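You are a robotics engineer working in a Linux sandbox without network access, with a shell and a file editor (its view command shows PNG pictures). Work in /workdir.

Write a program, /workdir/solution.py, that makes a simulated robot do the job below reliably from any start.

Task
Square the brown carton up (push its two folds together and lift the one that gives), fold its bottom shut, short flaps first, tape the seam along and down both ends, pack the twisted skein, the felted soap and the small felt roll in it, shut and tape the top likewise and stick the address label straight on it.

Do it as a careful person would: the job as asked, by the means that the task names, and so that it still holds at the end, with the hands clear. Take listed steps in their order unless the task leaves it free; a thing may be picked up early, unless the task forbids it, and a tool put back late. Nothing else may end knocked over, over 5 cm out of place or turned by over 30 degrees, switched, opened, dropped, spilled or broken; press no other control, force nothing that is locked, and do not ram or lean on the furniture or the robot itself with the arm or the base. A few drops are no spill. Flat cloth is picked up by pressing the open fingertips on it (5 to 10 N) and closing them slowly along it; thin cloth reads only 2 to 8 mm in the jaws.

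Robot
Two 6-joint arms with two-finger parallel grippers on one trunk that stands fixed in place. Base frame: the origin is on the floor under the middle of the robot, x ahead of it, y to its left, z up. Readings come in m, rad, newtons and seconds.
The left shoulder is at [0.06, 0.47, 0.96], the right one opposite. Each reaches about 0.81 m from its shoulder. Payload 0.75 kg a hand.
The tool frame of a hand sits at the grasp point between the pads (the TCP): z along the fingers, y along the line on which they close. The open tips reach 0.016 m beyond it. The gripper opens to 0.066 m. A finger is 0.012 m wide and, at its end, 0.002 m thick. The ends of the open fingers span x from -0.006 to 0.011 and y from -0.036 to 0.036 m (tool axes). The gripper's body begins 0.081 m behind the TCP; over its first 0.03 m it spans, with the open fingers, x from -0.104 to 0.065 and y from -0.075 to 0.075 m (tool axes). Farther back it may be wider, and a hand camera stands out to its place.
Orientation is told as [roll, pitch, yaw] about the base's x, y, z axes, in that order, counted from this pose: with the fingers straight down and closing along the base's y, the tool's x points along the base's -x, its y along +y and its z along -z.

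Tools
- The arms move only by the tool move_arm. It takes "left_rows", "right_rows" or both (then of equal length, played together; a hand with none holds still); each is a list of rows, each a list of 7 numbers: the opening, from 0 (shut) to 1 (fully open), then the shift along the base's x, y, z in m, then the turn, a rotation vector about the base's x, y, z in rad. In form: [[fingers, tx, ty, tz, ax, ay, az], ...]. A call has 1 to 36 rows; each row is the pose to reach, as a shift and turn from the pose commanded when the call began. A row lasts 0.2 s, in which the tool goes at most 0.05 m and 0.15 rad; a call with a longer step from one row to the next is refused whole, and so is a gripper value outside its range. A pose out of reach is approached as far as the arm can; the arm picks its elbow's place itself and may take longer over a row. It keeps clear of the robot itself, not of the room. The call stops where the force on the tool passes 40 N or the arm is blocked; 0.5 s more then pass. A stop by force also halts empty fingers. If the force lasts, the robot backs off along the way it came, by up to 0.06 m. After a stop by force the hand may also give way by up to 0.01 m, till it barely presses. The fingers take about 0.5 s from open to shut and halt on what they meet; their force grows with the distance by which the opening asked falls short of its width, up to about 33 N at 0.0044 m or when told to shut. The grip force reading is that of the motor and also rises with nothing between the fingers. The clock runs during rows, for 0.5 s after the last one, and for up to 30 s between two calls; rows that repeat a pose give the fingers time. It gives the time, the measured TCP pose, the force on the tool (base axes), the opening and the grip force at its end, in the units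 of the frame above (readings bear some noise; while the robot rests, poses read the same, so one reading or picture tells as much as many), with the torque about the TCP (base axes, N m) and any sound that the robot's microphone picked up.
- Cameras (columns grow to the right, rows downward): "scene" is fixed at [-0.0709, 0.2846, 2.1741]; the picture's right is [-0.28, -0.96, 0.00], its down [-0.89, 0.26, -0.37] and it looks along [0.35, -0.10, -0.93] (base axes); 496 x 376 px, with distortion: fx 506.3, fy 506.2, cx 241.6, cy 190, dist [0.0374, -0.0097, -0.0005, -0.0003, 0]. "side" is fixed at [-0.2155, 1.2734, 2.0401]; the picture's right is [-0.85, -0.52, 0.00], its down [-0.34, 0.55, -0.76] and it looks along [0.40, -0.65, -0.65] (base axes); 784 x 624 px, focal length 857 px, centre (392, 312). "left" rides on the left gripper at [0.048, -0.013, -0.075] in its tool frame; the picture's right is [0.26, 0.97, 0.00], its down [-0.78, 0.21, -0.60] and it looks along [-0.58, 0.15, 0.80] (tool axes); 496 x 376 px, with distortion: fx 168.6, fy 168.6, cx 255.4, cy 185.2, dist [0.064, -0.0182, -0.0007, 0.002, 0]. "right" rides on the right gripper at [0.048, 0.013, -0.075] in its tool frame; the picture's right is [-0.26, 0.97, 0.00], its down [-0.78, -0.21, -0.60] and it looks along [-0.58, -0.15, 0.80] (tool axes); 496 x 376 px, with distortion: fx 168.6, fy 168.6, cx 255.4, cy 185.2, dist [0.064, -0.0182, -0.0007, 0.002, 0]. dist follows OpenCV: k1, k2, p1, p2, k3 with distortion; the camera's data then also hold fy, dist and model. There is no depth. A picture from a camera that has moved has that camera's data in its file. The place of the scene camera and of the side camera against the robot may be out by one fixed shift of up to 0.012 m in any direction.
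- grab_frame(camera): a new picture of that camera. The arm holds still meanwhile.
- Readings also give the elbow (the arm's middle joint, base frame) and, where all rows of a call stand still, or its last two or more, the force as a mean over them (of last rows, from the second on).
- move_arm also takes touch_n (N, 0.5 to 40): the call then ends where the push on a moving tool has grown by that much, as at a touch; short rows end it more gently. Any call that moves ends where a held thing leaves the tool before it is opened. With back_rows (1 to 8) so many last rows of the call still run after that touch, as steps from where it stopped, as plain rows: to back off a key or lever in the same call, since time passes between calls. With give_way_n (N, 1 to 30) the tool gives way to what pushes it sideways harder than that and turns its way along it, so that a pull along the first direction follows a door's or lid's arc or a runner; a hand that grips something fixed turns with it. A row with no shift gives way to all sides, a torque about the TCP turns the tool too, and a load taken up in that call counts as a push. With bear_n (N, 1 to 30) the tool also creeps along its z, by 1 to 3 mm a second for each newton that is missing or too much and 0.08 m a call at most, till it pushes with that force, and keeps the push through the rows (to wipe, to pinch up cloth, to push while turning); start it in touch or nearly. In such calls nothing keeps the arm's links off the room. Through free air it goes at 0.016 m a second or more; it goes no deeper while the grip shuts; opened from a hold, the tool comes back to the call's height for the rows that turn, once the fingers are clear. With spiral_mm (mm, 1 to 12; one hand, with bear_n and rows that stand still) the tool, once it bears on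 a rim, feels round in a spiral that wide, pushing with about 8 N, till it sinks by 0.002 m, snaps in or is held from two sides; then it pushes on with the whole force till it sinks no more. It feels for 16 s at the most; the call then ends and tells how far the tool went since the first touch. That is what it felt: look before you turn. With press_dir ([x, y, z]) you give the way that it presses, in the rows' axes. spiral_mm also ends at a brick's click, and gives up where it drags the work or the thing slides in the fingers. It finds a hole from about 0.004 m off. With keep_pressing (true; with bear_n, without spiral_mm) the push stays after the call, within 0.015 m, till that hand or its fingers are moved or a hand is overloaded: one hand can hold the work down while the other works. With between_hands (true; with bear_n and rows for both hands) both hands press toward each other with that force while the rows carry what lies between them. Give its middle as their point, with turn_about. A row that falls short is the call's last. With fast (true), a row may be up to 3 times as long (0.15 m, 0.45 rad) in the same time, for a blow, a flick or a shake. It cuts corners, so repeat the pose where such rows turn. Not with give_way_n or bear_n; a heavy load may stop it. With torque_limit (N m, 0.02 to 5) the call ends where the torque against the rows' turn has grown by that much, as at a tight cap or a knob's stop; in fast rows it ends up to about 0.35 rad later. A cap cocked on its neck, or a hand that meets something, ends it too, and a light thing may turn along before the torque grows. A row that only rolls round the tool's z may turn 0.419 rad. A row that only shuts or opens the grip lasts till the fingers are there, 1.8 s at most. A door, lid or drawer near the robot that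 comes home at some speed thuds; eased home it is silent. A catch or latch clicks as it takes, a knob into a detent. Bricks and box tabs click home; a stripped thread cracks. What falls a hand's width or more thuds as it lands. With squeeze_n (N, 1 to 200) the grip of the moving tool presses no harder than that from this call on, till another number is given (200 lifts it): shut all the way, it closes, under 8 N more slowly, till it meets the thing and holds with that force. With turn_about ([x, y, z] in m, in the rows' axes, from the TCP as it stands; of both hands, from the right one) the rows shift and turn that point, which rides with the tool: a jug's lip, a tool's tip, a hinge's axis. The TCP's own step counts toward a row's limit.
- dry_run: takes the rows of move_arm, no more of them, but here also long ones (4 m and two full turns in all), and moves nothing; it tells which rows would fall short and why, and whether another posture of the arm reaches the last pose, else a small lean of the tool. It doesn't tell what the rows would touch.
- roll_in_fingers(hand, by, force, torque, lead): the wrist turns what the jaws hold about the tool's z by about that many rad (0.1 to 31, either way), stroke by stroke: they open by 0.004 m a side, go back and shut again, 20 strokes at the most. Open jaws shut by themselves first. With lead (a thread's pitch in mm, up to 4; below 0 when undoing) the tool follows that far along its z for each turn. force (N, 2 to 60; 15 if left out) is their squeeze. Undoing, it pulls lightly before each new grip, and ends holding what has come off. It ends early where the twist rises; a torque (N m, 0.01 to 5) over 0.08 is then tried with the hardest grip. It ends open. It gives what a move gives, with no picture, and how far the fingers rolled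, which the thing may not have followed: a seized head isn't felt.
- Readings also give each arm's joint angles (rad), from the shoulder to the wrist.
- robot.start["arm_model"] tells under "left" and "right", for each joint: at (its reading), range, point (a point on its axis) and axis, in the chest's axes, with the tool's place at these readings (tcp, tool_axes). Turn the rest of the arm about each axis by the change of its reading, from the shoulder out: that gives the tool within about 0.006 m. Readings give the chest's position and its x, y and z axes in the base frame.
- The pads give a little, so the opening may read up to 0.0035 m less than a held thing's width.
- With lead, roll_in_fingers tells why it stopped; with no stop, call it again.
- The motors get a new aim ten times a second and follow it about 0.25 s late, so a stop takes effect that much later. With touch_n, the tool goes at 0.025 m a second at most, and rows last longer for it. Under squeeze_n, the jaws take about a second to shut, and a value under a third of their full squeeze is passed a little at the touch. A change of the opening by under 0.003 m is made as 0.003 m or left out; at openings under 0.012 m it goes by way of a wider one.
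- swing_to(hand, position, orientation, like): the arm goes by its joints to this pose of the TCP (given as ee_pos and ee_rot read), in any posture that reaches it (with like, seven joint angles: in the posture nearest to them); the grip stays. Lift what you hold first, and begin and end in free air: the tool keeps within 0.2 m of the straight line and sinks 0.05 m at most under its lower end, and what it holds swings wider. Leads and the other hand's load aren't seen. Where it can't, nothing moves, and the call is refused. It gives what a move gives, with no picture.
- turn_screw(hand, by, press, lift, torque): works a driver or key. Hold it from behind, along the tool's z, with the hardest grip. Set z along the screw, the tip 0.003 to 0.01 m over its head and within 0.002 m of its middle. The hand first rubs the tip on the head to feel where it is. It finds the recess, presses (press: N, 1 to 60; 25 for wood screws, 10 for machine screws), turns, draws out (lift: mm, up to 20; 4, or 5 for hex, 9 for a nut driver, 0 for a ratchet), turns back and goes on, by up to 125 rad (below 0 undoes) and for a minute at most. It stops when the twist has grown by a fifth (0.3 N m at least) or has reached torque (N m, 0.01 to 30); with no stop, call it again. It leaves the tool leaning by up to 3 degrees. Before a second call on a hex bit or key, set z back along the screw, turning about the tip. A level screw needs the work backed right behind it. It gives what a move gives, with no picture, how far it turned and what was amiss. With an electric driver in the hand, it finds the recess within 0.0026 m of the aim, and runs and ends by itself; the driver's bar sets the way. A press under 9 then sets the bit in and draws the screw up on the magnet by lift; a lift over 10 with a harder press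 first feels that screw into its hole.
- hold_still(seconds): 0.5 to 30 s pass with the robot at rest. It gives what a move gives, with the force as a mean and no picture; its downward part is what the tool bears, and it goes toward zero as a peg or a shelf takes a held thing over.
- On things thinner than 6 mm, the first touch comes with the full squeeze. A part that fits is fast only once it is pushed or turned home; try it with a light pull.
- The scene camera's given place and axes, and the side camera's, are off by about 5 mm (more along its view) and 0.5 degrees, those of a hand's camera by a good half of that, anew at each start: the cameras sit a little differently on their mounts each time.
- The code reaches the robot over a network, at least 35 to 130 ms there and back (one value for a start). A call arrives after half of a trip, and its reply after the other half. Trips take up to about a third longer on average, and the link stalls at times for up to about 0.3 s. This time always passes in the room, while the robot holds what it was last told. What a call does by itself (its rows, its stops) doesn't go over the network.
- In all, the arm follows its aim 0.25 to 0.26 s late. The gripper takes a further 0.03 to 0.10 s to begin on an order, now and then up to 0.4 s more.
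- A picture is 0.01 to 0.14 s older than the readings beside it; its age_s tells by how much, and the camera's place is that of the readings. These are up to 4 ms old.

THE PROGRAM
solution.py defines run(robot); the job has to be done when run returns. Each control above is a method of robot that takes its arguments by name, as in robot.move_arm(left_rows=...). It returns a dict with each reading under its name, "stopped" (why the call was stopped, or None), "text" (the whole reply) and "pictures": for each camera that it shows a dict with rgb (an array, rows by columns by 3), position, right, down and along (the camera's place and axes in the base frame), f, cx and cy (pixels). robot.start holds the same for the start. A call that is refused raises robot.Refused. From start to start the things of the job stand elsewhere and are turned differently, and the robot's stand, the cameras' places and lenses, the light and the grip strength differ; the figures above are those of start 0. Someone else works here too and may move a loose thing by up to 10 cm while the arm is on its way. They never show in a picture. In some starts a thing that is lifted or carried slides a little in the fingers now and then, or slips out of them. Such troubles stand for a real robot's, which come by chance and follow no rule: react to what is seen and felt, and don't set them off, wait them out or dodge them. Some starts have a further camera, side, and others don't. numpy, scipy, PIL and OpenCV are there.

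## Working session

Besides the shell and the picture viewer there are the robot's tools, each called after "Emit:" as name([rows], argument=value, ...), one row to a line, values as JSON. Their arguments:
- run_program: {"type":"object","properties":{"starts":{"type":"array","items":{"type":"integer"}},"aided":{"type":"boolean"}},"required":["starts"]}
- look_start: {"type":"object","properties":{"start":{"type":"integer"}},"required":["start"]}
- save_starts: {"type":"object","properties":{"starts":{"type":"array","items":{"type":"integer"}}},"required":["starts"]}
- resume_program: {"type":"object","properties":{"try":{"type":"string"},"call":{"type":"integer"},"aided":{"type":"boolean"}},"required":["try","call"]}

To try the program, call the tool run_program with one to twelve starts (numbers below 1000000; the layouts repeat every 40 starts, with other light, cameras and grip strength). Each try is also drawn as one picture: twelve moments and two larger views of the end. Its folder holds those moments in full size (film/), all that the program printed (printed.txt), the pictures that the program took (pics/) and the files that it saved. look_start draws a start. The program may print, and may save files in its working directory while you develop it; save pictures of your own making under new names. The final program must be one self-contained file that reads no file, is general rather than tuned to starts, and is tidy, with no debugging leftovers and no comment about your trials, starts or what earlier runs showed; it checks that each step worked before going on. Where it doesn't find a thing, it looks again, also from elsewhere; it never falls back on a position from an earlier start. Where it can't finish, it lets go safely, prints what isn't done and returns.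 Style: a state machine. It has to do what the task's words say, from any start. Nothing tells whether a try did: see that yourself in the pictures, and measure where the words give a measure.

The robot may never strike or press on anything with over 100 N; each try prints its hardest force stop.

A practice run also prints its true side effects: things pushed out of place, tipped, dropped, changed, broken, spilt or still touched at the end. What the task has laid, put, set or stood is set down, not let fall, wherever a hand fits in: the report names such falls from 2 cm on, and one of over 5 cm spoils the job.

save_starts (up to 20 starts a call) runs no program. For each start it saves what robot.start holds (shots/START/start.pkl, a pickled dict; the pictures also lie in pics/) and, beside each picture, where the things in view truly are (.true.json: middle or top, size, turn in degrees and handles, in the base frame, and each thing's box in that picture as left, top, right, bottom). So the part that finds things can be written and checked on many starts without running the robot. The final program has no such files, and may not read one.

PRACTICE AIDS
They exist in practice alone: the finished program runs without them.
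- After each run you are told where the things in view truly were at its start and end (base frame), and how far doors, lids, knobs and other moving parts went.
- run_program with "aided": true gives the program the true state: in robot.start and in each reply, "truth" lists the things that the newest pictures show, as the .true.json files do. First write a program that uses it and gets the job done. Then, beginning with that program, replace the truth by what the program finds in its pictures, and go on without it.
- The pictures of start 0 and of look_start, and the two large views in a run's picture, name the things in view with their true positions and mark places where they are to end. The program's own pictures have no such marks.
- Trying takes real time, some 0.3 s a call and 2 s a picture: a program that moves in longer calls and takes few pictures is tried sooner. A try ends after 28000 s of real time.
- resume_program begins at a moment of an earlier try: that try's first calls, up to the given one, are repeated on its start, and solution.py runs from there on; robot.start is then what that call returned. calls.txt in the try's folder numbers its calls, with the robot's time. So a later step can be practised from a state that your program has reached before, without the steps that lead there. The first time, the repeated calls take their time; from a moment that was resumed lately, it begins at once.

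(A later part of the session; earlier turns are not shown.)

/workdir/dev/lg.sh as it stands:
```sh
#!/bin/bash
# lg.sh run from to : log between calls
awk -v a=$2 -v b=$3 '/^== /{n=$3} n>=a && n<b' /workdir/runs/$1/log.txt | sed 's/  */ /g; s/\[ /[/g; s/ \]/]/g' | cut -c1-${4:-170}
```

```bash
cd /workdir && cat dev/src/a_base.py
```

```text
"""Squares, tapes, packs, shuts and labels a carton with two arms.

Lengths are in metres, forces in newtons and angles in degrees, except joint angles and rotation vectors (rad).
"""
import collections
import contextlib
import functools
import itertools
import math
import re

import cv2
import numpy as np
from scipy.optimize import least_squares
from scipy.spatial.transform import Rotation

X, Y, Z = np.eye(3)
NONE = np.zeros(3)
DOWN = np.diag([-1.0, 1.0, -1.0])
TIP, JAWS = 0.016, 0.066
TABLE = 0.74
LONG, SHORT, HIGH, FLAP, BOARD = 0.21, 0.14, 0.101, 0.07, 0.0035


class Trouble(Exception):
    """A step cannot be finished."""


class Stopped(Trouble):
    """The robot ended a motion early."""


# ---------------------------------------------------------------- geometry

def vec(*a):
    return np.array(a, float)


def norm(v):
    return math.sqrt(np.dot(v, v))


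def unit(v):
    return np.asarray(v, float) / norm(v)


def units(v):
    return v / (np.linalg.norm(v, axis=-1, keepdims=True) + 1e-12)


def sin(degrees):
    return math.sin(math.radians(degrees))


def cos(degrees):
    return math.cos(math.radians(degrees))


def ramp(x, x0, x1, y0, y1):
    return float(np.interp(x, [x0, x1], [y0, y1]))


def turn(rv):
    return cv2.Rodrigues(np.asarray(rv, float))[0]


def rot(axis, degrees):
    return turn(unit(axis) * math.radians(degrees))


def rotvec(R):
    return Rotation.from_matrix(R).as_rotvec()


def heading(degrees):
    return vec(cos(degrees), sin(degrees), 0)


def azimuth(v):
    return math.degrees(math.atan2(v[1], v[0]))


def wrap(angle, period=360.0):
    return (angle + period / 2) % period - period / 2


def level(p, z=TABLE):
    return vec(p[0], p[1], z)


def lean(toward, tilt, roll=0.0):
    """Tool axes with the fingers tilted from straight down toward a heading, then rolled."""
    return rot(Z, toward) @ rot(Y, -tilt) @ DOWN @ rot(Z, roll)


def tip_at(point, R, grip=None, push=None):
    """A way point that puts the middle between the fingertips at a point."""
    return point - TIP * R[:, 2], R, grip, push


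def block(middle, yaw, size):
    """An obstacle: middle, axes and half sizes."""
    return np.asarray(middle, float), rot(Z, yaw), np.asarray(size, float) / 2


def between(low, high):
    return block(np.add(low, high) / 2, 0, np.subtract(high, low))


def depths(balls, blocks):
    """How deep the balls (rows of x, y, z, radius) reach into each of the blocks."""
    found = []
    for middle, axes, half in blocks:
        out = np.abs((balls[:, :3] - middle) @ axes) - half
        gap = np.linalg.norm(np.maximum(out, 0), axis=1) + np.minimum(out.max(axis=1), 0) - balls[:, 3]
        found.append(max(0.0, -gap.min()))
    return np.array(found)


def overlap(balls, blocks):
    return depths(balls, blocks).max(initial=0.0)


# ---------------------------------------------------------------- arms

class Arm:
    """Kinematics, corrected readings and the running command of one arm."""

    JOINTS = [0, 1, 3, 4, 5, 6]
    FRICTION = vec(0.0018, 0.0104, 0.0068, 0.0039, 0.0031, 0.0031)
    SAG = vec(0.0, 0.0375, 0.0174, 0.006, 0.051, 0.0)
    GIVE = 1 / vec(70, 250, 230, 80, 150, 80)
    BODY = np.array([[0, y, -0.095, 0.02] for y in (-0.06, -0.03, 0, 0.03, 0.06)]
                    + [[0, 0, z, 0.042] for z in (-0.125, -0.16, -0.2)]
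                    + [[0.05, 0, -0.088, 0.018], [-0.06, 0, -0.115, 0.028], [-0.095, 0, -0.112, 0.028]])

    def __init__(self, name, start):
        self.name, self.side = name, 1 if name == "left" else -1
        model, chest = start["arm_model"][name], np.array(start["chest position"])
        self.q0 = np.array(model["at"])[self.JOINTS]
        self.range = np.array(model["range"])[self.JOINTS]
        self.points = np.array(model["point"])[self.JOINTS] + chest
        self.axes = np.array([unit(model["axis"][k]) for k in self.JOINTS])
        self.p0 = np.array(model["tcp"]) + chest
        self.R0 = Rotation.from_matrix(np.array(model["tool_axes"]).T).as_matrix()
        tcp, _, points, axes = self.fk(np.zeros(6))
        self.shoulder, self.upper = points[1], points[2] - points[1]
        self.fore, self.hand = norm(points[4] - points[2]), norm(tcp - points[4])
        self.signs = np.sign(axes.sum(axis=1))
        self.offset, self.shift = np.zeros(6), np.zeros(3)
        self.grip, self.drag, self.push, self.load = 1.0, np.zeros(6), NONE, np.zeros((0, 4))
        self.holds = None
        self.read(start)
        self.adopt()
        self.cmd = self.command(self.p, self.R, self.q)

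    def read(self, reply):
        self.raw = (np.array(reply[self.name + "_ee_pos"], float),
                    Rotation.from_euler("xyz", reply[self.name + "_ee_rot"]).as_matrix() @ DOWN,
                    np.array(reply[self.name + "_joint angles"], float)[self.JOINTS])
        self.force = np.array(reply[self.name + "_force"], float)
        self.width = reply[self.name + "_width"]
        self.correct()

    def correct(self):
        """The true pose: the joints stand off their readings by fixed amounts."""
        p, R, q = self.raw
        self.q = q + self.offset
        (p0, R0), (p1, R1) = self.fk(q)[:2], self.fk(self.q)[:2]
        self.p, self.R = p + p1 - p0 + self.shift, R1 @ R0.T @ R

    def adopt(self):
        """Take the measured pose as the aim."""
        self.aim, self.aim_q = (self.p.copy(), self.R.copy()), self.q.copy()

    @property
    def tip(self):
        return self.p + TIP * self.R[:, 2]

    @property
    def miss(self):
        return norm(self.p - self.aim[0]) + 0.05 * norm(rotvec(self.R @ self.aim[1].T))

    def range_to(self, place):
        """The level distance from the shoulder."""
        return norm(place[:2] - self.shoulder[:2])

    def fk(self, q):
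        R, t, points, axes = np.eye(3), NONE, np.empty((6, 3)), np.empty((6, 3))
        for k in range(6):
            points[k], axes[k] = R @ self.points[k] + t, R @ self.axes[k]
            R = R @ turn(self.axes[k] * (q[k] - self.q0[k]))
            t = points[k] - R @ self.points[k]
        return R @ self.p0 + t, R @ self.R0, points, axes

    def pose(self, q):
        p, R = self.fk(q)[:2]
        return p + self.shift, R

    def postures(self, p, R):
        """Both sets of joint angles that give this pose, and how far the wrist is beyond full stretch."""
        reach = p - self.shift - self.hand * R[:, 2] - self.shoulder
        upper, fore = norm(self.upper), self.fore
        beyond = norm(reach) - 0.982 * (upper + fore)
        span = norm(reach) - max(beyond, 0.0)
        bend = math.acos(max(-1.0, (span ** 2 - upper ** 2 - fore ** 2) / (2 * upper * fore)))
        slope = math.acos(reach[2] / norm(reach)) - math.atan2(fore * math.sin(bend), upper + fore * math.cos(bend))
        waist, crank = math.atan2(reach[1], reach[0]), math.atan2(self.upper[0], self.upper[2])
        M = turn(-Y * (slope + bend)) @ turn(-Z * waist) @ R
        roll, spin = math.atan2(M[1, 2], M[0, 2]), math.atan2(M[2, 1], -M[2, 0])
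        pitch = math.atan2(math.hypot(M[0, 2], M[1, 2]), M[2, 2])
        both = [vec(waist, slope - crank, bend + crank, roll + k * math.pi, pitch * (1 - 2 * k), spin + k * math.pi)
                for k in (0, 1)]
        return [wrap(q * self.signs, 2 * math.pi) for q in both], beyond

    def droop(self, p, R):
        """The shoulder's angle at this pose."""
        return self.postures(p, R)[0][0][1]

    def eased(self, elbow):
        """The pose with this angle of the elbow and the shoulder as it is, in which the fingers still point at their aim."""
        (p, R), wrist = self.aim, self.fk(np.r_[self.aim_q[:2], elbow, self.aim_q[3:]])[2][4] + self.shift
        return wrist + self.hand * unit(p - wrist), turn(np.cross(R[:, 2], unit(p - wrist))) @ R

    def follow(self, p, R, near):
        """The posture nearest to a given one, whatever the joints' ranges."""
        both, beyond = self.postures(p, R)
        return near + min((wrap(q - near, 2 * math.pi) for q in both), key=norm), beyond

    def room(self, q):
        """How far each joint is from the end of its range."""
        return np.minimum(q - self.offset - self.range[:, 0], self.range[:, 1] - q + self.offset)

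    def ik(self, p, R, near=None):
        """The posture for a pose, and by how much it fails to give it."""
        q, beyond = self.follow(p, R, self.aim_q if near is None else near)
        inside = np.clip(q, *(self.range.T + self.offset))
        return inside, max(beyond, 0.0) + 0.2 * norm(q - inside)

    def command(self, p, R, q):
        """The pose to ask for, so that the soft joints come to rest at p, R."""
        at, axes_now, points, axes = self.fk(q)
        lever = np.cross(axes, at - 0.1 * axes_now[:, 2] - points) @ Z
        dq = self.drag + self.SAG * lever + self.GIVE * (np.cross(axes, at - points) @ self.push) - self.offset
        there, axes_there = self.fk(q + dq)[:2]
        return p - self.shift + there - at, axes_there @ axes_now.T @ R

    def hardest(self, direction):
        """The push that takes the command as far from the tool as the robot allows without calling it blocked."""
        at, _, points, axes = self.fk(self.q)
        levers = np.cross(axes, at - points)
        return 0.072 / norm(self.GIVE * (levers @ direction) @ levers)

    def row(self, p, R, gain):
        """Advance the aim to p, R and give the pose to ask for."""
        q, miss = self.ik(p, R)
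        if miss > 0.002:
            p, R = self.pose(q)
        self.drag = np.clip(self.drag + gain * (q - self.aim_q), -self.FRICTION, self.FRICTION)
        self.aim, self.aim_q = (p, R), q
        return self.command(p, R, q)

    def halt(self, row, reset):
        """A stop leaves the command on the row's line as far along as the tool got, or resets it to hold the tool there."""
        (p0, _), (p1, R1) = row
        along = unit(p1 - p0) if norm(p1 - p0) > 1e-5 else NONE
        self.push = NONE
        self.adopt()
        self.cmd = p0 + along * np.clip(np.dot(self.raw[0] - p0, along), 0.0, norm(p1 - p0)), R1
        if reset:
            self.cmd = self.command(self.p, self.R, self.q)

    def shrugs_off(self, why, goal):
        """Whether a stop on the way to a goal is harmless: a row out of reach, a low shoulder that sticks as it rises, or the loss of nothing."""
        stuck = "force on the tool" in why and self.q[1] > max(0.75, self.droop(*goal[:2]) + 0.03)
        short = "out of reach" in why and "would meet" not in why
        return self.name + " hand" in why and (stuck or short or "left the tool" in why and not self.holds)

    def learn(self, gain):
        """In free air, what the tool misses its aim by is put down to the command."""
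        (p, R), (cp, cR) = self.aim, self.cmd
        self.cmd = cp + gain * (self.p - p), turn(gain * rotvec(self.R @ R.T)) @ cR

    def steer(self, axis, point=NONE):
        """Likewise, but only along one axis and for a point that rides with the tool; the next move makes it good."""
        miss = 0.7 * np.dot(self.p + self.R @ point - self.aim[0] - self.aim[1] @ point, axis) * axis
        self.cmd, self.aim = ((p + miss, R) for p, R in (self.cmd, self.aim))
        self.aim_q = self.ik(*self.aim)[0]

    def balls(self, p, R, grip=None):
        """The hand as balls; with an opening also its fingers and what they hold."""
        local = self.BODY
        if grip is not None:
            fingers = [[0.002, k * (grip * JAWS / 2 + y), z, r] for k in (1, -1)
                       for y, z, r in ((0.002, 0.01, 0.007), (0.006, -0.012, 0.013), (0.012, -0.04, 0.022))]
            local = np.vstack([local, fingers, self.load])
        return np.column_stack([p + local[:, :3] @ R.T, local[:, 3]])

    def blocks(self):
        """The hand and forearm, where they are aimed, as obstacles for the other arm."""
        p, R = self.aim
        points = self.fk(self.aim_q)[2]
        spans = [((-0.02, -0.077, -0.115), (0.02, 0.077, -0.076)), ((-0.12, -0.025, -0.14), (0.066, 0.025, -0.08)),
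                 ((-0.04, -0.04, -0.24), (0.04, 0.04, -0.1)),
                 ((-0.02, -0.02 - self.grip * JAWS / 2, -0.08), (0.025, 0.02 + self.grip * JAWS / 2, -0.02))]
        hand = [(p + R @ np.add(low, high) / 2, R, np.subtract(high, low) / 2) for low, high in spans]
        return hand + [block(points[4] + (points[2] - points[4]) * k, 0, [0.07] * 3) for k in (0.2, 0.4, 0.6)]

    def strain(self, poses, q):
        """What it costs in reach, joint room and turning of the wrist to lead the tool from a posture through these poses."""
        worst, turned = 0.0, 0.0
        for p, R, *_ in poses:
            last, (q, beyond) = q, self.follow(p, R, q)
            tight = np.maximum(0.0, 0.2 - self.room(q))
            worst = max(worst, 100 * max(0.0, beyond) + 10 * max(0.0, beyond + 0.052) + 20 * np.dot(tight, tight)
                        + np.interp(abs(q[4]), [0, 0.25, 0.5], [1.7, 0.2, 0]))
            turned += abs(q[3] - last[3])
        return worst + 0.1 * turned

    def rate(self, poses):
        """The least cost of these poses, with that of getting to the posture to begin in; and that posture."""
        return min(((self.strain(poses, q) + 0.03 * norm(q - self.aim_q) + 0.2 * (q[4] * self.aim_q[4] < 0) + 0.5 * (q[4] < 0), q)
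                    for q in self.postures(*poses[0][:2])[0]), key=lambda rated: rated[0])


class Hands:
    """Moves one arm or both through way points, each (position, axes, opening, push); None keeps a part."""

    PACE = vec(16, 16, 14, 9, 10, 9)

    def __init__(self, robot):
        self.robot, self.heard = robot, ""
        self.L, self.R = Arm("left", robot.start), Arm("right", robot.start)
        self.solid = {"table": [between((0.15, -1, 0), (1, 1, TABLE))],
                      "stand": [between((-0.5, -0.7, 0), (0.195, 0.7, 0.862))],
                      "shoulders": [block(arm.shoulder - 0.04 * Z, 0, (0.16, 0.16, 0.2)) for arm in (self.L, self.R)]}

    def other(self, arm):
        return self.R if arm is self.L else self.L

    @staticmethod
    def fill(ways, now, step, swing):
        """Cut the ways into rows of equal number.

        A shoulder starts to rise gently, and stays slow while its arm is stretched, or its strain would read as a blow.
        A push is let go slowly, or the card may cling to the fingertip.
        """
        rows, speed = {arm: [] for arm in ways}, 0.0
        for i in range(max(map(len, ways.values()))):
            goal = {}
            for arm, way in ways.items():
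                given = (*way[min(i, len(way) - 1)], None, None, None)
                goal[arm] = tuple(old if new is None else new for old, new in zip(now[arm], given))
            turns = {arm: rotvec(goal[arm][1] @ now[arm][1].T) for arm in ways}
            easing = any(norm(now[arm][3]) > 4.5 and not goal[arm][3].any() for arm in ways)
            n = max(max(norm(goal[arm][0] - now[arm][0]) / (0.003 if easing else step), norm(turns[arm]) / swing,
                        norm(goal[arm][3] - now[arm][3]) / 2.5) for arm in ways)
            rise = max(1e-9, *(arm.droop(*now[arm][:2]) - arm.droop(*goal[arm][:2]) for arm in ways))
            shares, fastest = [], ramp(max(arm.postures(*now[arm][:2])[1] for arm in ways), -0.06, -0.025, 0.09, 0.022)
            while sum(shares) < 1 - 1e-6:
                speed = min(rise / max(n, 1.0), speed + 0.012, fastest)
                shares.append(speed / rise)
            for arm in ways:
                (p, R, _, push), (target, _, grip, pushed) = now[arm], goal[arm]
                rows[arm] += [(p + (target - p) * k, turn(turns[arm] * k) @ R, grip, push + (pushed - push) * k)
                              for k in np.cumsum(shares) / sum(shares)]
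            now = goal
        return rows

    def play(self, rows, gain):
        """Send rows to the robot. Where it ends the call early, gives the reason and the number of the last row played."""
        asked, lists = {arm: [arm.cmd] for arm in (self.L, self.R)}, {}
        for arm in rows:
            lists[arm.name + "_rows"] = []
            for p, axes, arm.grip, arm.push in rows[arm]:
                (cp, cR), (lp, lR) = arm.row(p, axes, gain), asked[arm][-1]
                shift, rv = cp - lp, rotvec(cR @ lR.T)
                cp = lp + shift / max(1.0, norm(shift) / 0.049)
                cR = turn(rv / max(1.0, norm(rv) / 0.147)) @ lR
                asked[arm].append((cp, cR))
                lists[arm.name + "_rows"].append([float(v) for v in (arm.grip, *(cp - arm.cmd[0]), *rotvec(cR @ arm.cmd[1].T))])
            arm.cmd = asked[arm][-1]
        reply = self.robot.move_arm(**lists)
        self.note(reply)
        short = re.search(r"\w+ hand out of reach.*", reply["text"])
        why = reply["stopped"] or short and max(arm.miss for arm in rows) > 0.012 and short.group()
        if not why:
            return None, None
        played = int((re.findall(r"row (\d+)", why) or [1])[0])
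        for arm, poses in asked.items():
            arm.halt(poses[played - 1:played + 1] if arm in rows else poses * 2, "measured one" in why)
            arm.grip = rows[arm][played - 1][2] if arm in rows else arm.grip
        return why, played - 1

    def go(self, ways, step=0.03, swing=0.11, free=False, gain=5.0, patience=3):
        """Raises Stopped where the robot ends the motion early for a reason that matters. free: the hands end in free air."""
        ways = {arm: [way] if isinstance(way, tuple) else list(way) for arm, way in ways.items()}
        now = {arm: (*arm.aim, arm.grip, arm.push) for arm in (self.L, self.R)}
        rows = self.fill(ways, now, step, swing)
        for first in range(0, max(map(len, rows.values())), 36):
            why, last = self.play({arm: rows[arm][first:first + 36] for arm in ways}, gain)
            if why:
                rest = {arm: rows[arm][first + last + 1:] or rows[arm][-1:] if arm in ways else [now[arm]] for arm in now}
                if not (patience and any(arm.shrugs_off(why, rest[arm][0]) for arm in now)):
                    raise Stopped(why)
                self.go(rest, step, swing, False, gain, patience - 1)
                break
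        if free:
            for arm in ways:
                arm.learn(0.5)

    def note(self, reply):
        self.L.read(reply)
        self.R.read(reply)
        self.heard += "".join(re.findall(r"heard:(.*)", reply["text"]))

    def jaws(self, arms, grip, push=None):
        """Open or shut the fingers where they stand; a hard squeeze may count as a block, and is then finished."""
        for arm in arms:
            arm.holds, arm.load = None, np.zeros((0, 4))
        for _ in range(2):
            with contextlib.suppress(Stopped):
                return self.go({arm: [(None, None, grip, push)] * 4 for arm in arms})

    def settle(self, *arms, within=0.0015):
        """Correct hands that are in free air till they rest at their aims."""
        for _ in range(3):
            off = [arm for arm in arms if arm.miss > within]
            if not off:
                return
            for arm in off:
                arm.learn(0.9)
                arm.aim_q = arm.ik(arm.p, arm.R)[0]
            self.go({arm: arm.aim for arm in off}, gain=12.0)

    def creep(self, goals, steps):
        """Move level in short steps, and correct the height after each."""
        starts = {arm: arm.aim[0] for arm in goals}
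        for k in np.arange(1, steps + 1) / steps:
            self.go({arm: (level(starts[arm] + k * (p - starts[arm]), p[2]), *more) for arm, (p, *more) in goals.items()}, step=0.004)
            for arm in goals:
                arm.steer(Z)

    def lower(self, arm, depth):
        """Go down in steps by at most this much, till the hand lags because something bears it."""
        lag = arm.p[2] - arm.aim[0][2]
        for _ in range(round(depth / 0.007)):
            self.go({arm: (arm.aim[0] - 0.007 * Z,)})
            if arm.p[2] - arm.aim[0][2] > lag + 0.005:
                return

    def obstacles(self, arm, ignore=()):
        found = [] if "hand" in ignore else self.other(arm).blocks()
        return found + [b for name, blocks in self.solid.items() if name not in ignore for b in blocks]

    def sample(self, arm, way):
        return self.fill({arm: way}, {arm: (*way[0][:2], arm.grip, NONE)}, 0.05, 0.25)[arm]

    def rate(self, arm, way, ignore=()):
        """What a way costs in reach, joint room and overlap of the hand's body with things."""
        poses = self.sample(arm, way)
        cost, first = arm.rate(poses)
        balls = np.vstack([arm.balls(p, R) for p, R, *_ in poses])
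        return cost + 80 * overlap(balls, self.obstacles(arm, ignore)), first

    def choose(self, arm, options, way_for, ignore=()):
        """Of options (dislike, arguments for way_for), the arguments of the cheapest way, its posture and its cost."""
        best = None
        for dislike, *arguments in sorted(options, key=lambda o: o[0]):
            if best and dislike >= best[2]:
                break
            cost, first = self.rate(arm, way_for(*arguments), ignore)
            if not best or dislike + cost < best[2]:
                best = arguments, first, dislike + cost
        return best

    def enter(self, arm, options, way_for, ignore=()):
        """Travel to the first point of the cheapest way and give its arguments."""
        arguments, first, _ = self.choose(arm, options, way_for, ignore)
        self.travel({arm: way_for(*arguments)[0]}, {arm: first})
        return arguments

    def route(self, arm, goal, q, grip):
        """Postures that lead to q with least overlap: directly, over higher points or by the arm's own side."""
        blocks, widest = self.obstacles(arm), max(grip, arm.grip)

        def raised(pose, near, up, back):
            back = max(back, 1.2 * arm.postures(pose[0] + up * Z, pose[1])[1] + 0.02)
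            return arm.ik(pose[0] + up * Z + back * unit(level(arm.shoulder - pose[0], 0)), pose[1], near)[0]

        def steps(stops, pace):
            out = []
            for a, b in zip([arm.aim_q] + stops, stops):
                n = max(1, math.ceil(np.abs((b - a) * pace).max()))
                out += [a + (b - a) * k / n for k in range(1, n + 1)]
            return out

        def reach(postures):
            return depths(np.vstack([arm.balls(*arm.pose(s), widest) for s in postures]) + vec(0, 0, 0, 0.02), blocks)

        lifts = ((0.08, 0.0), (0.16, 0.06))
        starts = [[]] + [[raised(arm.aim, arm.aim_q, *lift)] for lift in lifts]
        ends = [[]] + [[raised(goal, q, *lift)] for lift in lifts]
        aside = np.r_[arm.ik(vec(0.3, 0.36 * arm.side, 1.1), lean(0, 20))[0][:3], (arm.aim_q + q)[3:] / 2]
        routes = [a + middle + b + [q] for middle in ([], [aside]) for a in starts for b in ends]
        best, unavoidable = None, reach([arm.aim_q, q])
        for stops in sorted(routes, key=lambda stops: len(steps(stops, self.PACE))):
            depth = (reach(steps(stops, self.PACE)) - unavoidable).max()
            if not best or depth < best[0] - 0.002:
                best = depth, stops
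            if depth < 0.002:
                break
        return steps(best[1], self.PACE)

    def flip(self, arm, q):
        """Rows cannot lead the wrist through its straight position, but a swing by the joints can. Tells whether it did."""
        p, R = arm.command(*arm.pose(q), q)
        try:
            reply = self.robot.swing_to(hand=arm.name, position=p.tolist(), like=np.insert(q - arm.offset, 2, 0.0).tolist(),
                                        orientation=Rotation.from_matrix(R @ DOWN).as_euler("xyz").tolist())
        except self.robot.Refused:
            return False
        self.note(reply)
        arm.aim, arm.aim_q, arm.cmd = arm.pose(q), q, (p, R)
        if reply["stopped"]:
            arm.halt([arm.cmd] * 2, True)
            raise Stopped(reply["stopped"])
        return True

    def flip_aside(self, arm):
        """Bend the wrist the other way high up on the arm's own side."""
        before = np.r_[arm.ik(vec(0.4, 0.4 * arm.side, 1.2), lean(0, 50))[0][:3], 0, 0.3 * np.sign(arm.aim_q[4]), 0]
        self.travel({arm: arm.pose(before)}, {arm: before})
        if not self.flip(arm, before * vec(1, 1, 1, 1, -1, 1)):
            raise Stopped(f"the {arm.name} wrist does not swing over")

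    def travel(self, goals, postures=None):
        """Go by the joints to way points in free air."""
        ways = {}
        for arm, goal in goals.items():
            p, R, grip, push = (*goal, None, None)[:4]
            q = arm.ik(p, R, (postures or {}).get(arm, arm.rate([goal])[1]))[0]
            route = [arm.aim_q] + self.route(arm, goal, q, arm.grip if grip is None else grip)
            ways[arm] = [(*arm.pose(s), grip, push) for s in route]
            if q[4] * arm.aim_q[4] < 0:
                bends = np.sign(q[4]) * np.array(route)[:, 4]
                before = max(np.flatnonzero(bends < -0.3), default=0)
                after = min(before + np.flatnonzero(bends[before:] > 0.3), default=len(route) - 1)
                self.go({arm: ways[arm][:before + 1]}, step=0.045, swing=0.14)
                if not self.flip(arm, route[after]):
                    self.flip_aside(arm)
                    return self.travel(goals, {**(postures or {}), arm: q})
                ways[arm] = ways[arm][after:]
        self.go(ways, step=0.045, swing=0.14, free=True)
```

```bash
cd /workdir && dev/lg.sh 169_start167 0 120 220 | head -70; cat dev/sq2.py
```

```text
== survey 0
 [1 6s travel:554] l [0.303 0.42 1.005] e[-1 0 1] r0 F[4 -1 2] w0.0659 r [0.304 -0.422 1.004] e[-1 -2 0] r0 F[4 1 3] w0.0659
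 [4 10s travel:554] l [0.336 0.444 0.964] e[1 0 -2] r1 F[0 0 3] w0.0659 r [0.335 -0.441 0.963] e[0 3 -3] r0 F[-1 0 2] w0.0659
 [7 13s travel:554] l [0.346 0.321 0.988] e[1 1 -1] r0 F[0 1 3] w0.0659 r [0.347 -0.322 0.986] e[1 -2 -2] r0 F[1 0 3] w0.0659
 [10 16s travel:554] l [0.336 0.218 0.963] e[2 1 -2] r1 F[-3 4 -1] w0.0659 r [0.334 -0.216 0.964] e[0 1 -1] r0 F[-4 -4 -1] w0.0659
 [13 22s travel:554] l [0.288 0.177 0.986] e[-1 0 0] r0 F[2 -6 1] w0.0659 r [0.29 -0.177 0.988] e[1 0 1] r0 F[2 5 1] w0.0659
 [16 24s travel:554] l [0.326 0.163 0.948] e[0 1 0] r0 F[-1 -2 3] w0.0659 r [0.327 -0.163 0.947] e[1 -1 -1] r1 F[1 0 3] w0.0659
 [19 28s travel:554] l [0.309 0.203 0.987] e[0 0 0] r0 F[-2 6 -2] w0.0659 r [0.307 -0.203 0.989] e[-2 0 2] r0 F[-2 -6 -2] w0.0659
 [22 30s travel:554] l [0.336 0.301 0.955] e[0 -4 0] r0 F[4 -6 0] w0.0659 r [0.333 -0.304 0.956] e[-2 1 0] r0 F[4 5 0] w0.0659
 [25 34s travel:554] l [0.281 0.328 1.02] e[-1 1 1] r1 F[2 -3 2] w0.0659 r [0.281 -0.326 1.02] e[0 1 1] r1 F[2 2 2] w0.0659
 [28 36s travel:554] l [0.204 0.269 1.022] e[-1 -1 -3] r1 F[-1 3 -4] w0.0659 r [0.208 -0.27 1.025] e[3 -1 0] r1 F[0 -3 -4] w0.0659
 flat [0.359 0.094 -70.918] 0.81 ([0.365, 0.09, 0.742], -71.0)
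 spot skein [0.333 0.307 5.045] 0.84 err [-4. -0.] 0
 spot roll [0.384 0.441 60.62] 0.76 err [-5. 3.] -0
 spot soap [0.493 0.262 -9.138] 0.77 err [-2. 0.] 2
 spot gun [0.413 -0.269 -4.426] 0.68 err [-9. 7.] -0
 spot label [0.528 -0.451 4.327] 0.76 err [-7. 9.] 0
== make_room 31
== square 31
 [32 54s travel:554] l [0.314 0.217 0.833] e[-2 2 3] r0 F[-4 4 1] w0.0659 r [0.445 -0.162 0.832] e[-2 -3 2] r0 F[-6 -3 2] w0.0659
 flat [0.358 0.094 -70.675] 0.81 ([0.365, 0.09, 0.742], -71.0)
 flat [0.359 0.092 -70.895] 0.80 ([0.365, 0.09, 0.742], -71.0)
 [36 56s square:1554] l [0.316 0.216 0.754] e[1 1 -1] r0 F[1 -1 4] w0.0402 r [0.446 -0.16 0.754] e[-1 -1 -1] r0 F[1 0 2] w0.0
 [37 58s square:1556] l [0.316 0.216 0.737] e[0 1 3] r0 F[-3 4 18] w0.0402 r [0.444 -0.16 0.74] e[-2 -2 6] r1 F[-16 -12 21] w0.0
 [38 59s square:1559] l [0.315 0.217 0.739] e[-1 1 -1] r0 F[3 -4 -6] w0.0402 r [0.445 -0.16 0.74] e[-1 -1 -5] r1 F[6 4 -3] w0.0
 [39 60s creep:440] l [0.319 0.211 0.74] e[2 0 0] r0 F[-3 4 2] w0.0402 r [0.445 -0.153 0.742] e[0 1 -2] r1 F[-3 -2 1] w0.0
 [40 61s creep:440] l [0.32 0.208 0.74] e[1 1 0] r0 F[-4 4 3] w0.0402 r [0.442 -0.149 0.743] e[-2 1 -2] r1 F[-1 -1 0] w0.0
 [41 62s creep:440] l [0.323 0.203 0.741] e[2 0 1] r0 F[-4 4 2] w0.0402 r [0.442 -0.146 0.744] e[0 0 0] r0 F[-3 -3 -1] w0.0
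 [42 63s creep:440] l [0.324 0.199 0.74] e[2 1 0] r0 F[-3 5 2] w0.0402 r [0.441 -0.141 0.746] e[0 1 2] r0 F[-5 -3 1] w0.0
 [43 63s square:1561] l [0.324 0.195 0.741] e[2 -1 0] r0 F[-4 5 1] w0.0402 r [0.44 -0.135 0.747] e[0 5 2] r1 F[-6 -5 1] w0.0
 [44 65s square:1563] l [0.326 0.195 0.742] e[1 -1 2] r1 F[-12 24 3] w0.0402 r [0.441 -0.135 0.747] e[1 1 1] r0 F[2 -21 1] w0.0
 [45 69s square:1565] l [0.327 0.183 0.746] e[2 -12 5] r2 F[4 -4 -5] w0.0402 r [0.407 -0.085 0.818] e[-26 32 1] r4 F[0 0 -5] w0.0
 [46 71s square:1567] l [0.327 0.185 0.746] e[2 -10 5] r2 F[-3 4 1] w0.0402 r [0.422 -0.112 0.759] e[-17 23 3] r3 F[-1 -1 3] w0.0
 [47 74s square:1568] l [0.313 0.223 0.832] e[0 -1 -3] r1 F[0 -1 -4] w0.0402 r [0.437 -0.151 0.848] e[1 -1 -1] r0 F[1 1 -5] w0.0
== inspect_lying 47
 [48 78s travel:554] l [0.274 0.181 0.91] e[1 -1 2] r0 F[5 -5 -2] w0.0659 r [0.273 -0.131 0.908] e[0 1 1] r0 F[3 5 -1] w0.0655
 flat [0.362 0.082 -71.54] 0.79 ([0.369, 0.079, 0.742], -72.0)
 flat [0.362 0.081 -72.655] 0.80 ([0.369, 0.079, 0.742], -72.0)
== make_room 51
== square 51
 [52 83s travel:554] l [0.325 0.204 0.829] e[1 1 -1] r1 F[-4 3 2] w0.0659 r [0.442 -0.173 0.831] e[0 2 2] r0 F[-7 -4 1] w0.0655
 flat [0.363 0.082 -71.659] 0.80 ([0.369, 0.079, 0.742], -72.0)
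 flat [0.364 0.08 -71.554] 0.80 ([0.369, 0.079, 0.742], -72.0)
 [56 85s square:1554] l [0.323 0.204 0.755] e[0 1 0] r1 F[1 -1 3] w0.0402 r [0.441 -0.174 0.756] e[0 1 1] r0 F[-1 -1 3] w0.0
 [57 86s square:1556] l [0.322 0.204 0.738] e[-1 1 4] r0 F[-3 4 14] w0.0402 r [0.442 -0.172 0.74] e[1 3 6] r1 F[-6 -3 13] w0.0
 [58 88s square:1559] l [0.321 0.206 0.738] e[-3 3 -3] r1 F[2 -2 -4] w0.0402 r [0.439 -0.174 0.74] e[-2 1 -5] r1 F[6 3 -4] w0.0
 [59 89s creep:440] l [0.325 0.2 0.74] e[0 1 -1] r0 F[-4 3 2] w0.0402 r [0.44 -0.172 0.742] e[0 -1 -3] r0 F[-2 -1 -1] w0.0
 [60 90s creep:440] l [0.326 0.195 0.74] e[0 1 0] r0 F[-4 4 2] w0.0402 r [0.438 -0.167 0.743] e[0 -1 -2] r0 F[2 2 -4] w0.0
 [61 90s creep:440] l [0.328 0.191 0.74] e[1 1 0] r0 F[-3 5 2] w0.0402 r [0.437 -0.162 0.744] e[-1 0 0] r0 F[-1 -1 -4] w0.0
 [62 92s creep:440] l [0.329 0.187 0.741] e[0 1 0] r0 F[-3 4 1] w0.0402 r [0.434 -0.159 0.745] e[-2 -1 0] r1 F[-2 -2 0] w0.0
 [63 92s square:1561] l [0.329 0.183 0.742] e[0 -1 2] r0 F[-5 5 2] w0.0402 r [0.432 -0.153 0.746] e[-3 3 1] r1 F[-3 -4 0] w0.0
 STOP 64 in row 8 (right hand): the arm was blocked (hand on something outside); the comman
 TROUBLE stopped in row 8 (right hand): the arm was blocked (hand on something outside); the commanded pose is now the measured one
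 [64 95s square:1563] l [0.331 0.182 0.743] e[0 0 0] r0 F[0 -1 0] w0.0402 r [0.432 -0.154 0.746] e[0 0 0] r0 F[-4 -3 -1] w0.0
 ^ raised in square:1563
== recover 64
 [65 97s free_hands:1263] r [0.401 -0.18 0.858] e[-1 -1 -8] r1 F[6 5 -3] w0.0
 [66 98s settle:434] r [0.401 -0.178 0.865] e[-1 1 -1] r0 F[0 1 -4] w0.0
 [67 100s jaws:423] l [0.331 0.182 0.743] e[0 0 0] r0 F[0 1 0] w0.0659
 [68 101s let_go:1616] l [0.328 0.186 0.797] e[-3 2 -6] r1 F[1 -2 -5] w0.0659
 [69 104s free_hands:1263] l [0.307 0.208 0.92] e[-1 2 -3] r1 F[0 -2 -3] w0.0659
== inspect_lying 69
 [70 107s travel:554] l [0.274 0.172 0.904] e[-2 2 -3] r0 F[4 -5 -1] w0.0659 r [0.279 -0.142 0.912] e[3 2 4] r1 F[4 4 -1] w0.0655
 flat [0.363 0.082 -74.563] 0.80 ([0.37, 0.08, 0.742], -73.0)
 flat [0.364 0.085 -73.247] 0.82 ([0.37, 0.08, 0.742], -73.0)
== make_room 73
== square 73
 [74 112s travel:554] l [0.326 0.208 0.828] e[-1 1 -2] r0 F[-4 4 1] w0.0659 r [0.441 -0.171 0.831] e[0 1 1] r0 F[-6 -5 1] w0.0655
 flat [0.363 0.084 -72.774] 0.79 ([0.37, 0.08, 0.742], -73.0)
 flat [0.365 0.081 -72.874] 0.79 ([0.37, 0.08, 0.742], -73.0)
import glob, re, sys, pickle, numpy as np
exec(open('/workdir/dev/src/a_base.py').read())
start=pickle.load(open(sorted(glob.glob('/workdir/shots/*/start.pkl'))[0],'rb'))
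A={s:Arm(s,start) for s in('left','right')}
rows=[]
for d in sorted(sum((glob.glob(f"/workdir/runs/{r}_start*") for r in range(int(sys.argv[1]),200)), [])):
    try: T=open(d + "/log.txt").read(); F={int(l.split()[0]):np.array(l.split()[1:],float) for l in open(d+'/forces.txt')}
    except FileNotFoundError: continue
    k=0
    for part in T.split("== ")[1:]:
        if not part.startswith("square"): continue
        k+=1
        lines=[l for l in part.split("\n") if re.search(r"square:\d+\] l.* r \[", l)]
        L = [[np.array(v.split(), float) for v in re.findall(r"\[([-\d. ]+)\]", l)] for l in lines]
        if len(L) < 5: continue
        n=int(re.match(r' \[(\d+)',lines[4])[1])
        yaw = float((re.findall(r"flat \[ *\S+ +\S+ +([-\d.]+)", part) or [0])[-1]); e=heading(yaw)
        if not yaw: continue
        A['left'].q=F[n][:7][Arm.JOINTS]; A['right'].q=F[n][13:20][Arm.JOINTS]
        force=min(19*ramp(k,1,4,1,1.4),A['left'].hardest(e),A['right'].hardest(e))
        off=0.072*force/A['right'].hardest(e); offl=0.072*force/A['left'].hardest(e)
        z = lambda i, k: round((L[i][k][2] - 0.74) * 1000)
        sp = lambda i: np.linalg.norm(L[i][0] - L[i][3]) * 1000
        res='BLOCK' if 'blocked' in part else 'ok' if 4<sp(4)-sp(5)<30 else 'SLIP'
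        rows.append((res,d.split("/")[-1].replace("start", ""),k,round(yaw),round(force),round(off*1000),round(offl*1000),'L',z(1,0),z(4,0),'R',z(1,3),z(3,3),z(4,3),'Fz',L[4][5][2],'Fe',round(L[4][5]@e),'span',round(sp(4)),'x',L[4][3][0],L[4][3][1]))
pickle.dump(rows,open('/workdir/tmp/sq.pkl','wb'))
for r in rows:
    if r[0]!='ok' or r[2]>1: print(*r)
ok=[r for r in rows if r[0]=='ok']; print(len(ok))
for name,i in (('yaw',3),('off',5),('offl',6),('L0',8),('L',9),('R0',11),('R3',12),('R',13),('Fz',15),('Fe',17),('span',19)): print(name,np.percentile([r[i] for r in ok],[0,10,25,50,75,90,100]))
```

```bash
cd /workdir && sed -n 1,300p dev/src/c_job.py
```

```text
# ---------------------------------------------------------------- the job

TRIES = 12
# Angles of flaps from upright, inward. A short flap only passes between long flaps that are ajar.
AJAR, HALF_SHUT, SHUT = -6.0, 25.0, 87.0
GUN_WEIGHT = 3.5 * Z
# The way of the gun's roller, in stretches of points: toward the far end, up from the top, pitch of the gun, push
# toward the far end and push down.
TO_THE_WALL = [[(0.145, 0.04, -98), (0.14, -0.036, -82)]]
ON_THE_WALL = [[(0.119, -0.036, -79, -8)], [(0.119, -0.032, -79, -9)], [(0.119, -0.026, -80, -10)], [(0.119, -0.022, -81, -11.2)]]
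UP_THE_WALL = [[(0.119, -0.018, -82, -8.5), (0.119, 0.002, -90, -8)]]
ONTO_THE_TOP = [[(0.119, 0.009, -102, -6.5), (0.115, 0.017, -112, -3), (0.095, 0.014, -116, 0, 2.5)],
                [(0.067, 0.012, -116, 0, 8)]]
OVER_THE_EDGE = [[(0.085, 0.028, -116), (0.07, 0.028, -116), (0.07, 0.012, -116, 0, 8.5)]]
ALONG_THE_TOP = [[(0.03, 0.012, -110, 0, 8.5)],
                 [(0.0, 0.012, -110, 0, 8.5), (-0.03, 0.012, -115, 0, 8.5)],
                 [(-0.06, 0.012, -125, 0, 8), (-0.08, 0.012, -135, 0, 7.5)],
                 [(-0.105, 0.012, -146, 0, 7.5), (-0.134, 0.006, -155, 0, 2.5), (-0.132, 0.0, -162)]]
DOWN_THE_WALL = [[(-0.126, -0.007, -162)], [(-0.119, -0.007, -162, 2)], [(-0.119, -0.009, -162, 4)], [(-0.119, -0.011, -162, 6)],
                 [(-0.119, -0.028, -158, 6)], [(-0.119, -0.052, -152, 6)]]
EFFORTS = 1.0, 1.12, 1.25, 1.4
# The things to pack and where each is laid: from the carton's middle toward its far end and to the left, and the height
# from which it is lowered by feel. They keep to the near end, so that the far flap has room to be creased.
ITEMS = {"skein": (-0.025, -0.034, 0.043), "soap": (-0.025, 0.029, 0.05), "roll": (-0.033, -0.007, 0.057)}
SIZES = {"skein": (0.15, 0.038, 0.037), "roll": (0.13, 0.037, 0.038), "soap": (0.082, 0.054, 0.032)}
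# Where the left hand looks from at first (x, y, z, heading, tilt, roll); the right hand mirrors it.
SURVEY = [(0.30, 0.42, 1.02, 0, 15, 0), (0.33, 0.45, 0.98, -50, 30, 0), (0.34, 0.33, 1.0, -60, 45, 50),
          (0.33, 0.22, 0.98, -30, 20, 90), (0.28, 0.18, 1.0, -20, 35, 0), (0.32, 0.17, 0.96, -50, 40, -60),
          (0.30, 0.20, 1.0, 20, 35, -40), (0.33, 0.30, 0.97, 40, 25, 0), (0.27, 0.33, 1.03, -15, 45, 0),
          (0.2, 0.27, 1.04, -10, 20, 0)]


def apart(a, b):
    """How far two places (x, y, yaw) differ, with a turn counted 0.1 m from its middle."""
    return norm(np.subtract(a[:2], b[:2])) + 0.1 * abs(math.radians(wrap(a[2] - b[2], 180)))


def harder(stretches, effort):
    return [[(*point[:3], *(effort * push for push in point[3:])) for point in stretch] for stretch in stretches]


def footprint(name, place):
    """The blocks that a thing fills."""
    parts = {"gun": [((0.04, 0.0085), (0.104, 0.104, 0.058)), ((-0.09, -0.018), (0.13, 0.024, 0.046)), ((0.12, -0.035), (0.07, 0.06, 0.054))],
             "label": [((0.026, 0), (0.13, 0.12, 0.075))]}.get(name) or [((0, 0), SIZES[name])]
    return [block(level(place) + rot(Z, place[2]) @ vec(*middle, size[2] / 2), place[2], size) for middle, size in parts]


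def sprawl(place, fingers=True):
    """Balls that fill the room which the flat carton, and the hands at its folds, take on the table."""
    spots = [(x, y, 0.012) for x in (-0.097, -0.04, 0.18, 0.237) for y in np.linspace(-0.113, 0.113, 7)]
    spots += [(-0.128, -0.02, 0.026), (-0.128, 0.02, 0.026), (ramp(place[1], 0.1, 0.15, -0.175, -0.128), 0, 0.022),
              (0.272, -0.01, 0.024), (0.272, 0.01, 0.024)] * fingers
    return np.array([(*(level(place, TABLE + 0.019) + rot(Z, place[2]) @ vec(x, y, 0)), radius) for x, y, radius in spots])


def lying(place, opening):
    """The carton that lies on a long wall at a place, with the short walls raised by an angle."""
    return Carton("lying", *(place + 0.072 * cos(opening) * heading(place[2])), opening - 90)


class Job:
    """A state machine: each state does one step, checks it and names the next state."""

    def __init__(self, robot):
        self.hands = Hands(robot)
        self.L, self.R, self.eyes = self.hands.L, self.hands.R, Eyes(self.hands)
        self.go, self.solid = self.hands.go, self.hands.solid
        self.places, self.homes, self.flat, self.opening, self.carton, self.front = {}, {}, None, 0, None, 0.2
        self.visits, self.packed, self.taped, self.labelled = collections.Counter(), set(), set(), False
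        self.maybe, self.goal, self.seat, self.label_grip, self.label_bite = [], None, None, None, 0.03

    def step(self, state):
        """Run one state and name the next."""
        self.visits[state] += 1
        if self.visits[state] > TRIES:
            return "give_up"
        try:
            return getattr(self, state)()
        except (Trouble, self.hands.robot.Refused) as trouble:
            print(f"{state}: {trouble}")
            return "done" if state == "give_up" else "recover"

    def next_step(self):
        """The step that the squared carton, as it was last seen, is ready for."""
        pose, (far, left, near, right) = self.carton.pose, self.carton.flaps
        if pose in ("lying", "on end"):
            return "stand_up" if pose == "lying" else "set_upright"
        if pose in self.taped:
            return "tip_over" if pose == "bottom up" else "press_label" if self.label_on_top() is not None else "take_label"
        if self.to_pack and apart(self.carton.numbers, self.packing_berth()) > 0.03 + 0.005 * self.visits["fetch"]:
            return "fetch"
        if self.to_pack:
            return "stow" if self.L.holds else "pick" if max(left, right) < -25 else "spread"
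        if min(left, right) > 72:
            return "check_tape"
        if right > HALF_SHUT:
            return "shove" if self.astray else "fold_near" if abs(left) < 12 else "fold_right"
        if not -14 < left < (3 if pose == "upright" else 14):
            return "spread" if left > 0 else "gather"
        creased = far > SHUT - 4 * min(self.visits["crease_far"], 4) and self.visits["crease_far"] > self.visits["fold_right"]
        return "fold_near" if creased and near > 30 else "fold_short"

    @property
    def to_pack(self):
        return [name for name in ITEMS if name not in self.packed and self.carton.pose == "upright"]

    # ------------------------------------------------------------ mishaps

    def put_back(self, arm):
        """Set the thing in this hand down at its home."""
        name = arm.holds
        place, way = self.homes[name]
        if name == "gun":
            way = [(p - axes @ (self.seat[0] + self.seat[1] @ HANDLE), axes) for p, axes in way]
        self.hands.enter(arm, [(0.0,)], lambda: way)
        self.go({arm: [way[1], (way[2][0] + 0.002 * Z, None, None, 0.3 * GUN_WEIGHT * (name == "gun"))]}, step=0.009)
        self.hands.jaws([arm], 1, NONE)
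        self.note(name, place)
        self.go({arm: way[0]})

    def free_hands(self):
        """Set down what the hands hold, but for the label, and back them off. What has slipped out is sought below."""
        for arm in (self.R, self.L):
            if arm.holds in self.homes and arm.width < 0.012:
                self.places[arm.holds], arm.holds = level(arm.p, self.places[arm.holds][2]), None
            if arm.holds == "carton":
                self.hands.lower(arm, 0.06 * (arm.width > 0.001))
            if arm.holds == "carton" or not arm.holds and arm.width > 0.001:
                self.let_go(arm)
            if arm.holds == "gun":
                self.go({arm: (arm.aim[0] + 0.025 * unit(level(arm.p + arm.R @ self.roller - self.carton.top, 0)), None, None, GUN_WEIGHT)}, step=0.008)
                bent = [arm.eased(max(arm.aim_q[2], elbow)) for elbow in (0.7, 0.78, 0.86, 0.95)]
                below = self.solid["stand"] + self.solid["table"]
                self.go({arm: [arm.aim] + [(p, axes) for p, axes in bent if not overlap(arm.balls(p - 0.02 * Z, axes), below)]}, swing=0.05)
            back = 0.08 * level(arm.shoulder - arm.p, 0) + np.clip(1.1 - arm.p[2], 0.0, 0.12) * Z
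            self.go({arm: (arm.aim[0] + back, None, None, NONE)}, step=0.015)
            self.hands.settle(arm, within=0.006)
            if arm.holds in self.homes:
                self.put_back(arm)

    def recover(self):
        self.free_hands()
        if self.carton and self.gun_astray and self.visits["drag_gun"] < 4:
            return "drag_gun"
        return "survey" if not self.carton else "inspect_lying" if self.carton.pose == "lying" and not self.maybe else "inspect"

    def give_up(self):
        steps = {"square the carton up": self.opening > 72, "shut and tape its bottom": "bottom up" in self.taped,
                 **{f"pack the {name}": name in self.packed for name in ITEMS},
                 "shut and tape its top": "upright" in self.taped, "stick the label on straight": self.labelled}
        print("Not done:", ", ".join(step for step, done in steps.items() if not done))
        self.free_hands()
        return "done"

    # ------------------------------------------------------------ looking

    def lookout(self, arm, target, bearing=105, rise=42, away=0.27):
        """A pose from which the hand's camera has a target clear of the fingers."""
        toward = bearing * arm.side
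        return target + away * (cos(rise) * heading(toward) + sin(rise) * Z), lean(toward + 180, 78 - rise), 1, NONE

    def note(self, name, place):
        self.places[name], self.solid[name] = place, footprint(name, place)

    def locate(self, name, arm):
        """Find a thing anew: from where the hand is, else from other sides. Tells whether it lay as it was thought to."""
        old, views = self.places[name], [self.eyes.look(arm), self.eyes.look()]
        for bearing in (None, 130, 175, 90):
            if bearing:
                self.hands.travel({arm: self.lookout(arm, level(old), -bearing, 55, 0.3)})
                views = views[-2:] + [self.eyes.look(arm), self.eyes.look()]
            place, score = spot(name, views, old, 0.25 if bearing else 0.13)
            if score > 0.45:
                self.note(name, level(place, old[2] + wrap(place[2] - old[2], period(name))))
                return not bearing and apart(old, place) < 0.015
        raise Trouble(f"the {name} is not to be seen")

    def lies_before(self, arm, name):
        """Whether a hand that is close to a thing sees it in its place."""
        view, place = self.eyes.look(arm), self.places[name]
        if name == "label":
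            off, share = label_offset(view, place)
            return share > 0.45 and norm(off) < 0.02
        return apart(spot(name, [view], place, 0.13)[0], place) < 0.025

    def reach_for(self, arm, name, options, way_for):
        """Go to the second point of the best way to a thing, and see at both points that it still lies there. Gives that way."""
        for attempt in range(5):
            chosen = self.hands.enter(arm, options, way_for, [name])
            if self.locate(name, arm):
                way = way_for(*chosen)
                self.go({arm: way[1]}, free=True)
                if attempt > 1 or self.lies_before(arm, name):
                    return way
                self.go({arm: way[0]})
        raise Trouble(f"the {name} does not stay where it is seen")

    def taken(self, arm, name, home, way):
        """Note that a hand has taken a thing, where it is to be put back, and the way down to there."""
        arm.holds, self.solid[name], self.homes[name] = name, [], (home, [pose[:2] for pose in way])

    def watch(self, *arms, flaps=()):
        """Find the carton anew, and the angles of these flaps; these arms are free to go and look."""
        for bearing, span, least in ((105, 0.13, 0.72), (135, 0.13, 0.68), (80, 0.24, 0.64)):
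            if arms:
                self.hands.travel({arm: self.lookout(arm, self.carton.middle + 0.03 * Z, bearing, 51, 0.29) for arm in arms})
            numbers, share, carton = find_carton([self.carton] + self.maybe, self.eyes.look_all(), flaps, span)
            if share > least:
                carton.numbers = numbers
                self.carton, self.solid["carton"], self.maybe = carton, carton.blocks(), []
                return
        raise Trouble("the carton does not show as it should")

    def confirm(self):
        """Make sure that nobody has moved the carton while a hand was on its way."""
        numbers, share, carton = find_carton([self.carton], self.eyes.look_all(), (), 0.13)
        if share > 0.68 and apart(numbers, carton.numbers) > 0.015:
            carton.numbers = numbers
            raise Trouble("the carton has been moved")

    def inspect(self):
        """Look at the squared carton with the free hands, and name the step that it is ready for."""
        loose = self.carton.pose in {"bottom up", "upright"} - self.taped
        self.watch(*(arm for arm in (self.L, self.R) if not arm.holds), flaps=FLAPS * loose)
        return self.next_step()

    def watch_lying(self, wide=0.132, unmoved=0.72):
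        """Find the lying carton anew, flat or opened by some angle; tells whether it shows. unmoved: how well it must in its old place."""
        views = self.eyes.look_all()

        def find(place, angle, span):
            if angle < 5:
                return *find_flat(views, place, span, min(40, 8 + 230 * span)), 0
            numbers, share = lying(place, angle).fit(views, span)
            return numbers[:3] + 0.072 * sin(numbers[3]) * heading(numbers[2]), share, 90 + numbers[3]

        others = sorted((a for a in (0, 12, 26, 42, 58, 74, 88) if abs(a - self.opening) > 5), key=lambda a: abs(a - self.opening))
        for angle, span in [(self.opening, 0.024), (self.opening, wide)] + [(a, wide) for a in others]:
            place, share, angle = find(self.flat, angle, span)
            if share > 0.6:
                place, share, angle = find(place, angle, 0.006)
            if share > (unmoved if apart(place, self.flat) < 0.006 else 0.72):
                self.flat, self.opening, self.carton = place, angle, lying(place, angle)
                self.solid["carton"] = self.carton.blocks() if angle else []
                return True
        return False

    def lies_still(self):
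        place, opening = self.flat, self.opening
        return self.watch_lying(unmoved=0.63) and apart(place, self.flat) < 0.008 and abs(opening - self.opening) < 6

    def inspect_lying(self):
        """Look at the lying carton with both hands, and name the step that it is ready for."""
        middle = level(self.flat, TABLE + 0.07 * sin(self.opening)) + 0.07 * cos(self.opening) * heading(self.flat[2])
        for bearing, away, wide in ((125, 0.27, 0.132), (100, 0.33, 0.25)):
            self.hands.travel({arm: self.lookout(arm, middle, bearing, away=away) for arm in (self.L, self.R)})
            if self.watch_lying(wide):
                return "make_room" if self.opening < 25 else "flatten" if self.opening < 72 else "stand_up"
        raise Trouble("the lying carton is not to be seen")

    def survey(self):
        """Look round with both hands, calibrate on what is seen and find the things."""
        self.solid["back"], views = [between((0.5, -1, 0), (1, 1, 1.04))], []
        for x, y, z, toward, tilt, roll in SURVEY:
            self.hands.travel({arm: (vec(x, y * arm.side, z), lean(toward * arm.side, tilt, roll * arm.side), 1)
                               for arm in (self.L, self.R)})
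            views += [self.eyes.look(self.L), self.eyes.look(self.R)]
        views.append(self.eyes.look())
        self.flat, share = self.eyes.calibrate(views)
        if share < 0.55:
            return "survey"
        self.front = table_front(views)
        self.solid["back"] = [between((self.front + 0.35, -0.02, 0), (1, 0.7, 1.04)), between((self.front + 0.49, -1, 0), (1, 1, 1.1))]
        for name in PARTS:
            side = 1 if name in ITEMS else -1
            place, score = spot(name, [v for v in views if not v.arm or v.arm.side == side], (self.front + 0.2, 0.36 * side), 0.3)
            if score < 0.4:
                return "survey"
            self.note(name, place)
        self.carton, self.homes["gun"] = lying(self.flat, 0), (self.places["gun"], [])
        return "make_room"

    # ------------------------------------------------------------ squaring the carton

    def berth(self, yaw, wish, nearest=0.36, gap=0.045):
        """A place for the standing carton at the table's front, as near to the y wished for as other things allow."""
        x = max(nearest, self.front + 0.03 + 0.05 * abs(cos(yaw)) + 0.025 * abs(sin(yaw)))
        rim = np.array([rot(Z, yaw) @ vec(a, b, 0.03) for a in np.linspace(-0.105, 0.105, 5) for b in (-0.07, 0, 0.07)])
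        things = [b for name in ITEMS for b in self.solid.get(name, [])]
        hand = self.R.balls(*self.to_handle(self.homes["gun"][0], 25, 0)[-1])

        def cost(y):
            balls = np.column_stack([rim + vec(x, y, TABLE), np.full(len(rim), gap)])
            walls = block((x, y, TABLE), yaw, (LONG + 0.03, SHORT + 0.03, 0.36))
            return abs(y - wish) + 8 * overlap(balls, self.solid["gun"]) + 5 * overlap(balls, things) + 8 * overlap(hand, [walls])

        return vec(x, min(np.arange(-0.08, 0.12, 0.005), key=cost), yaw)
```

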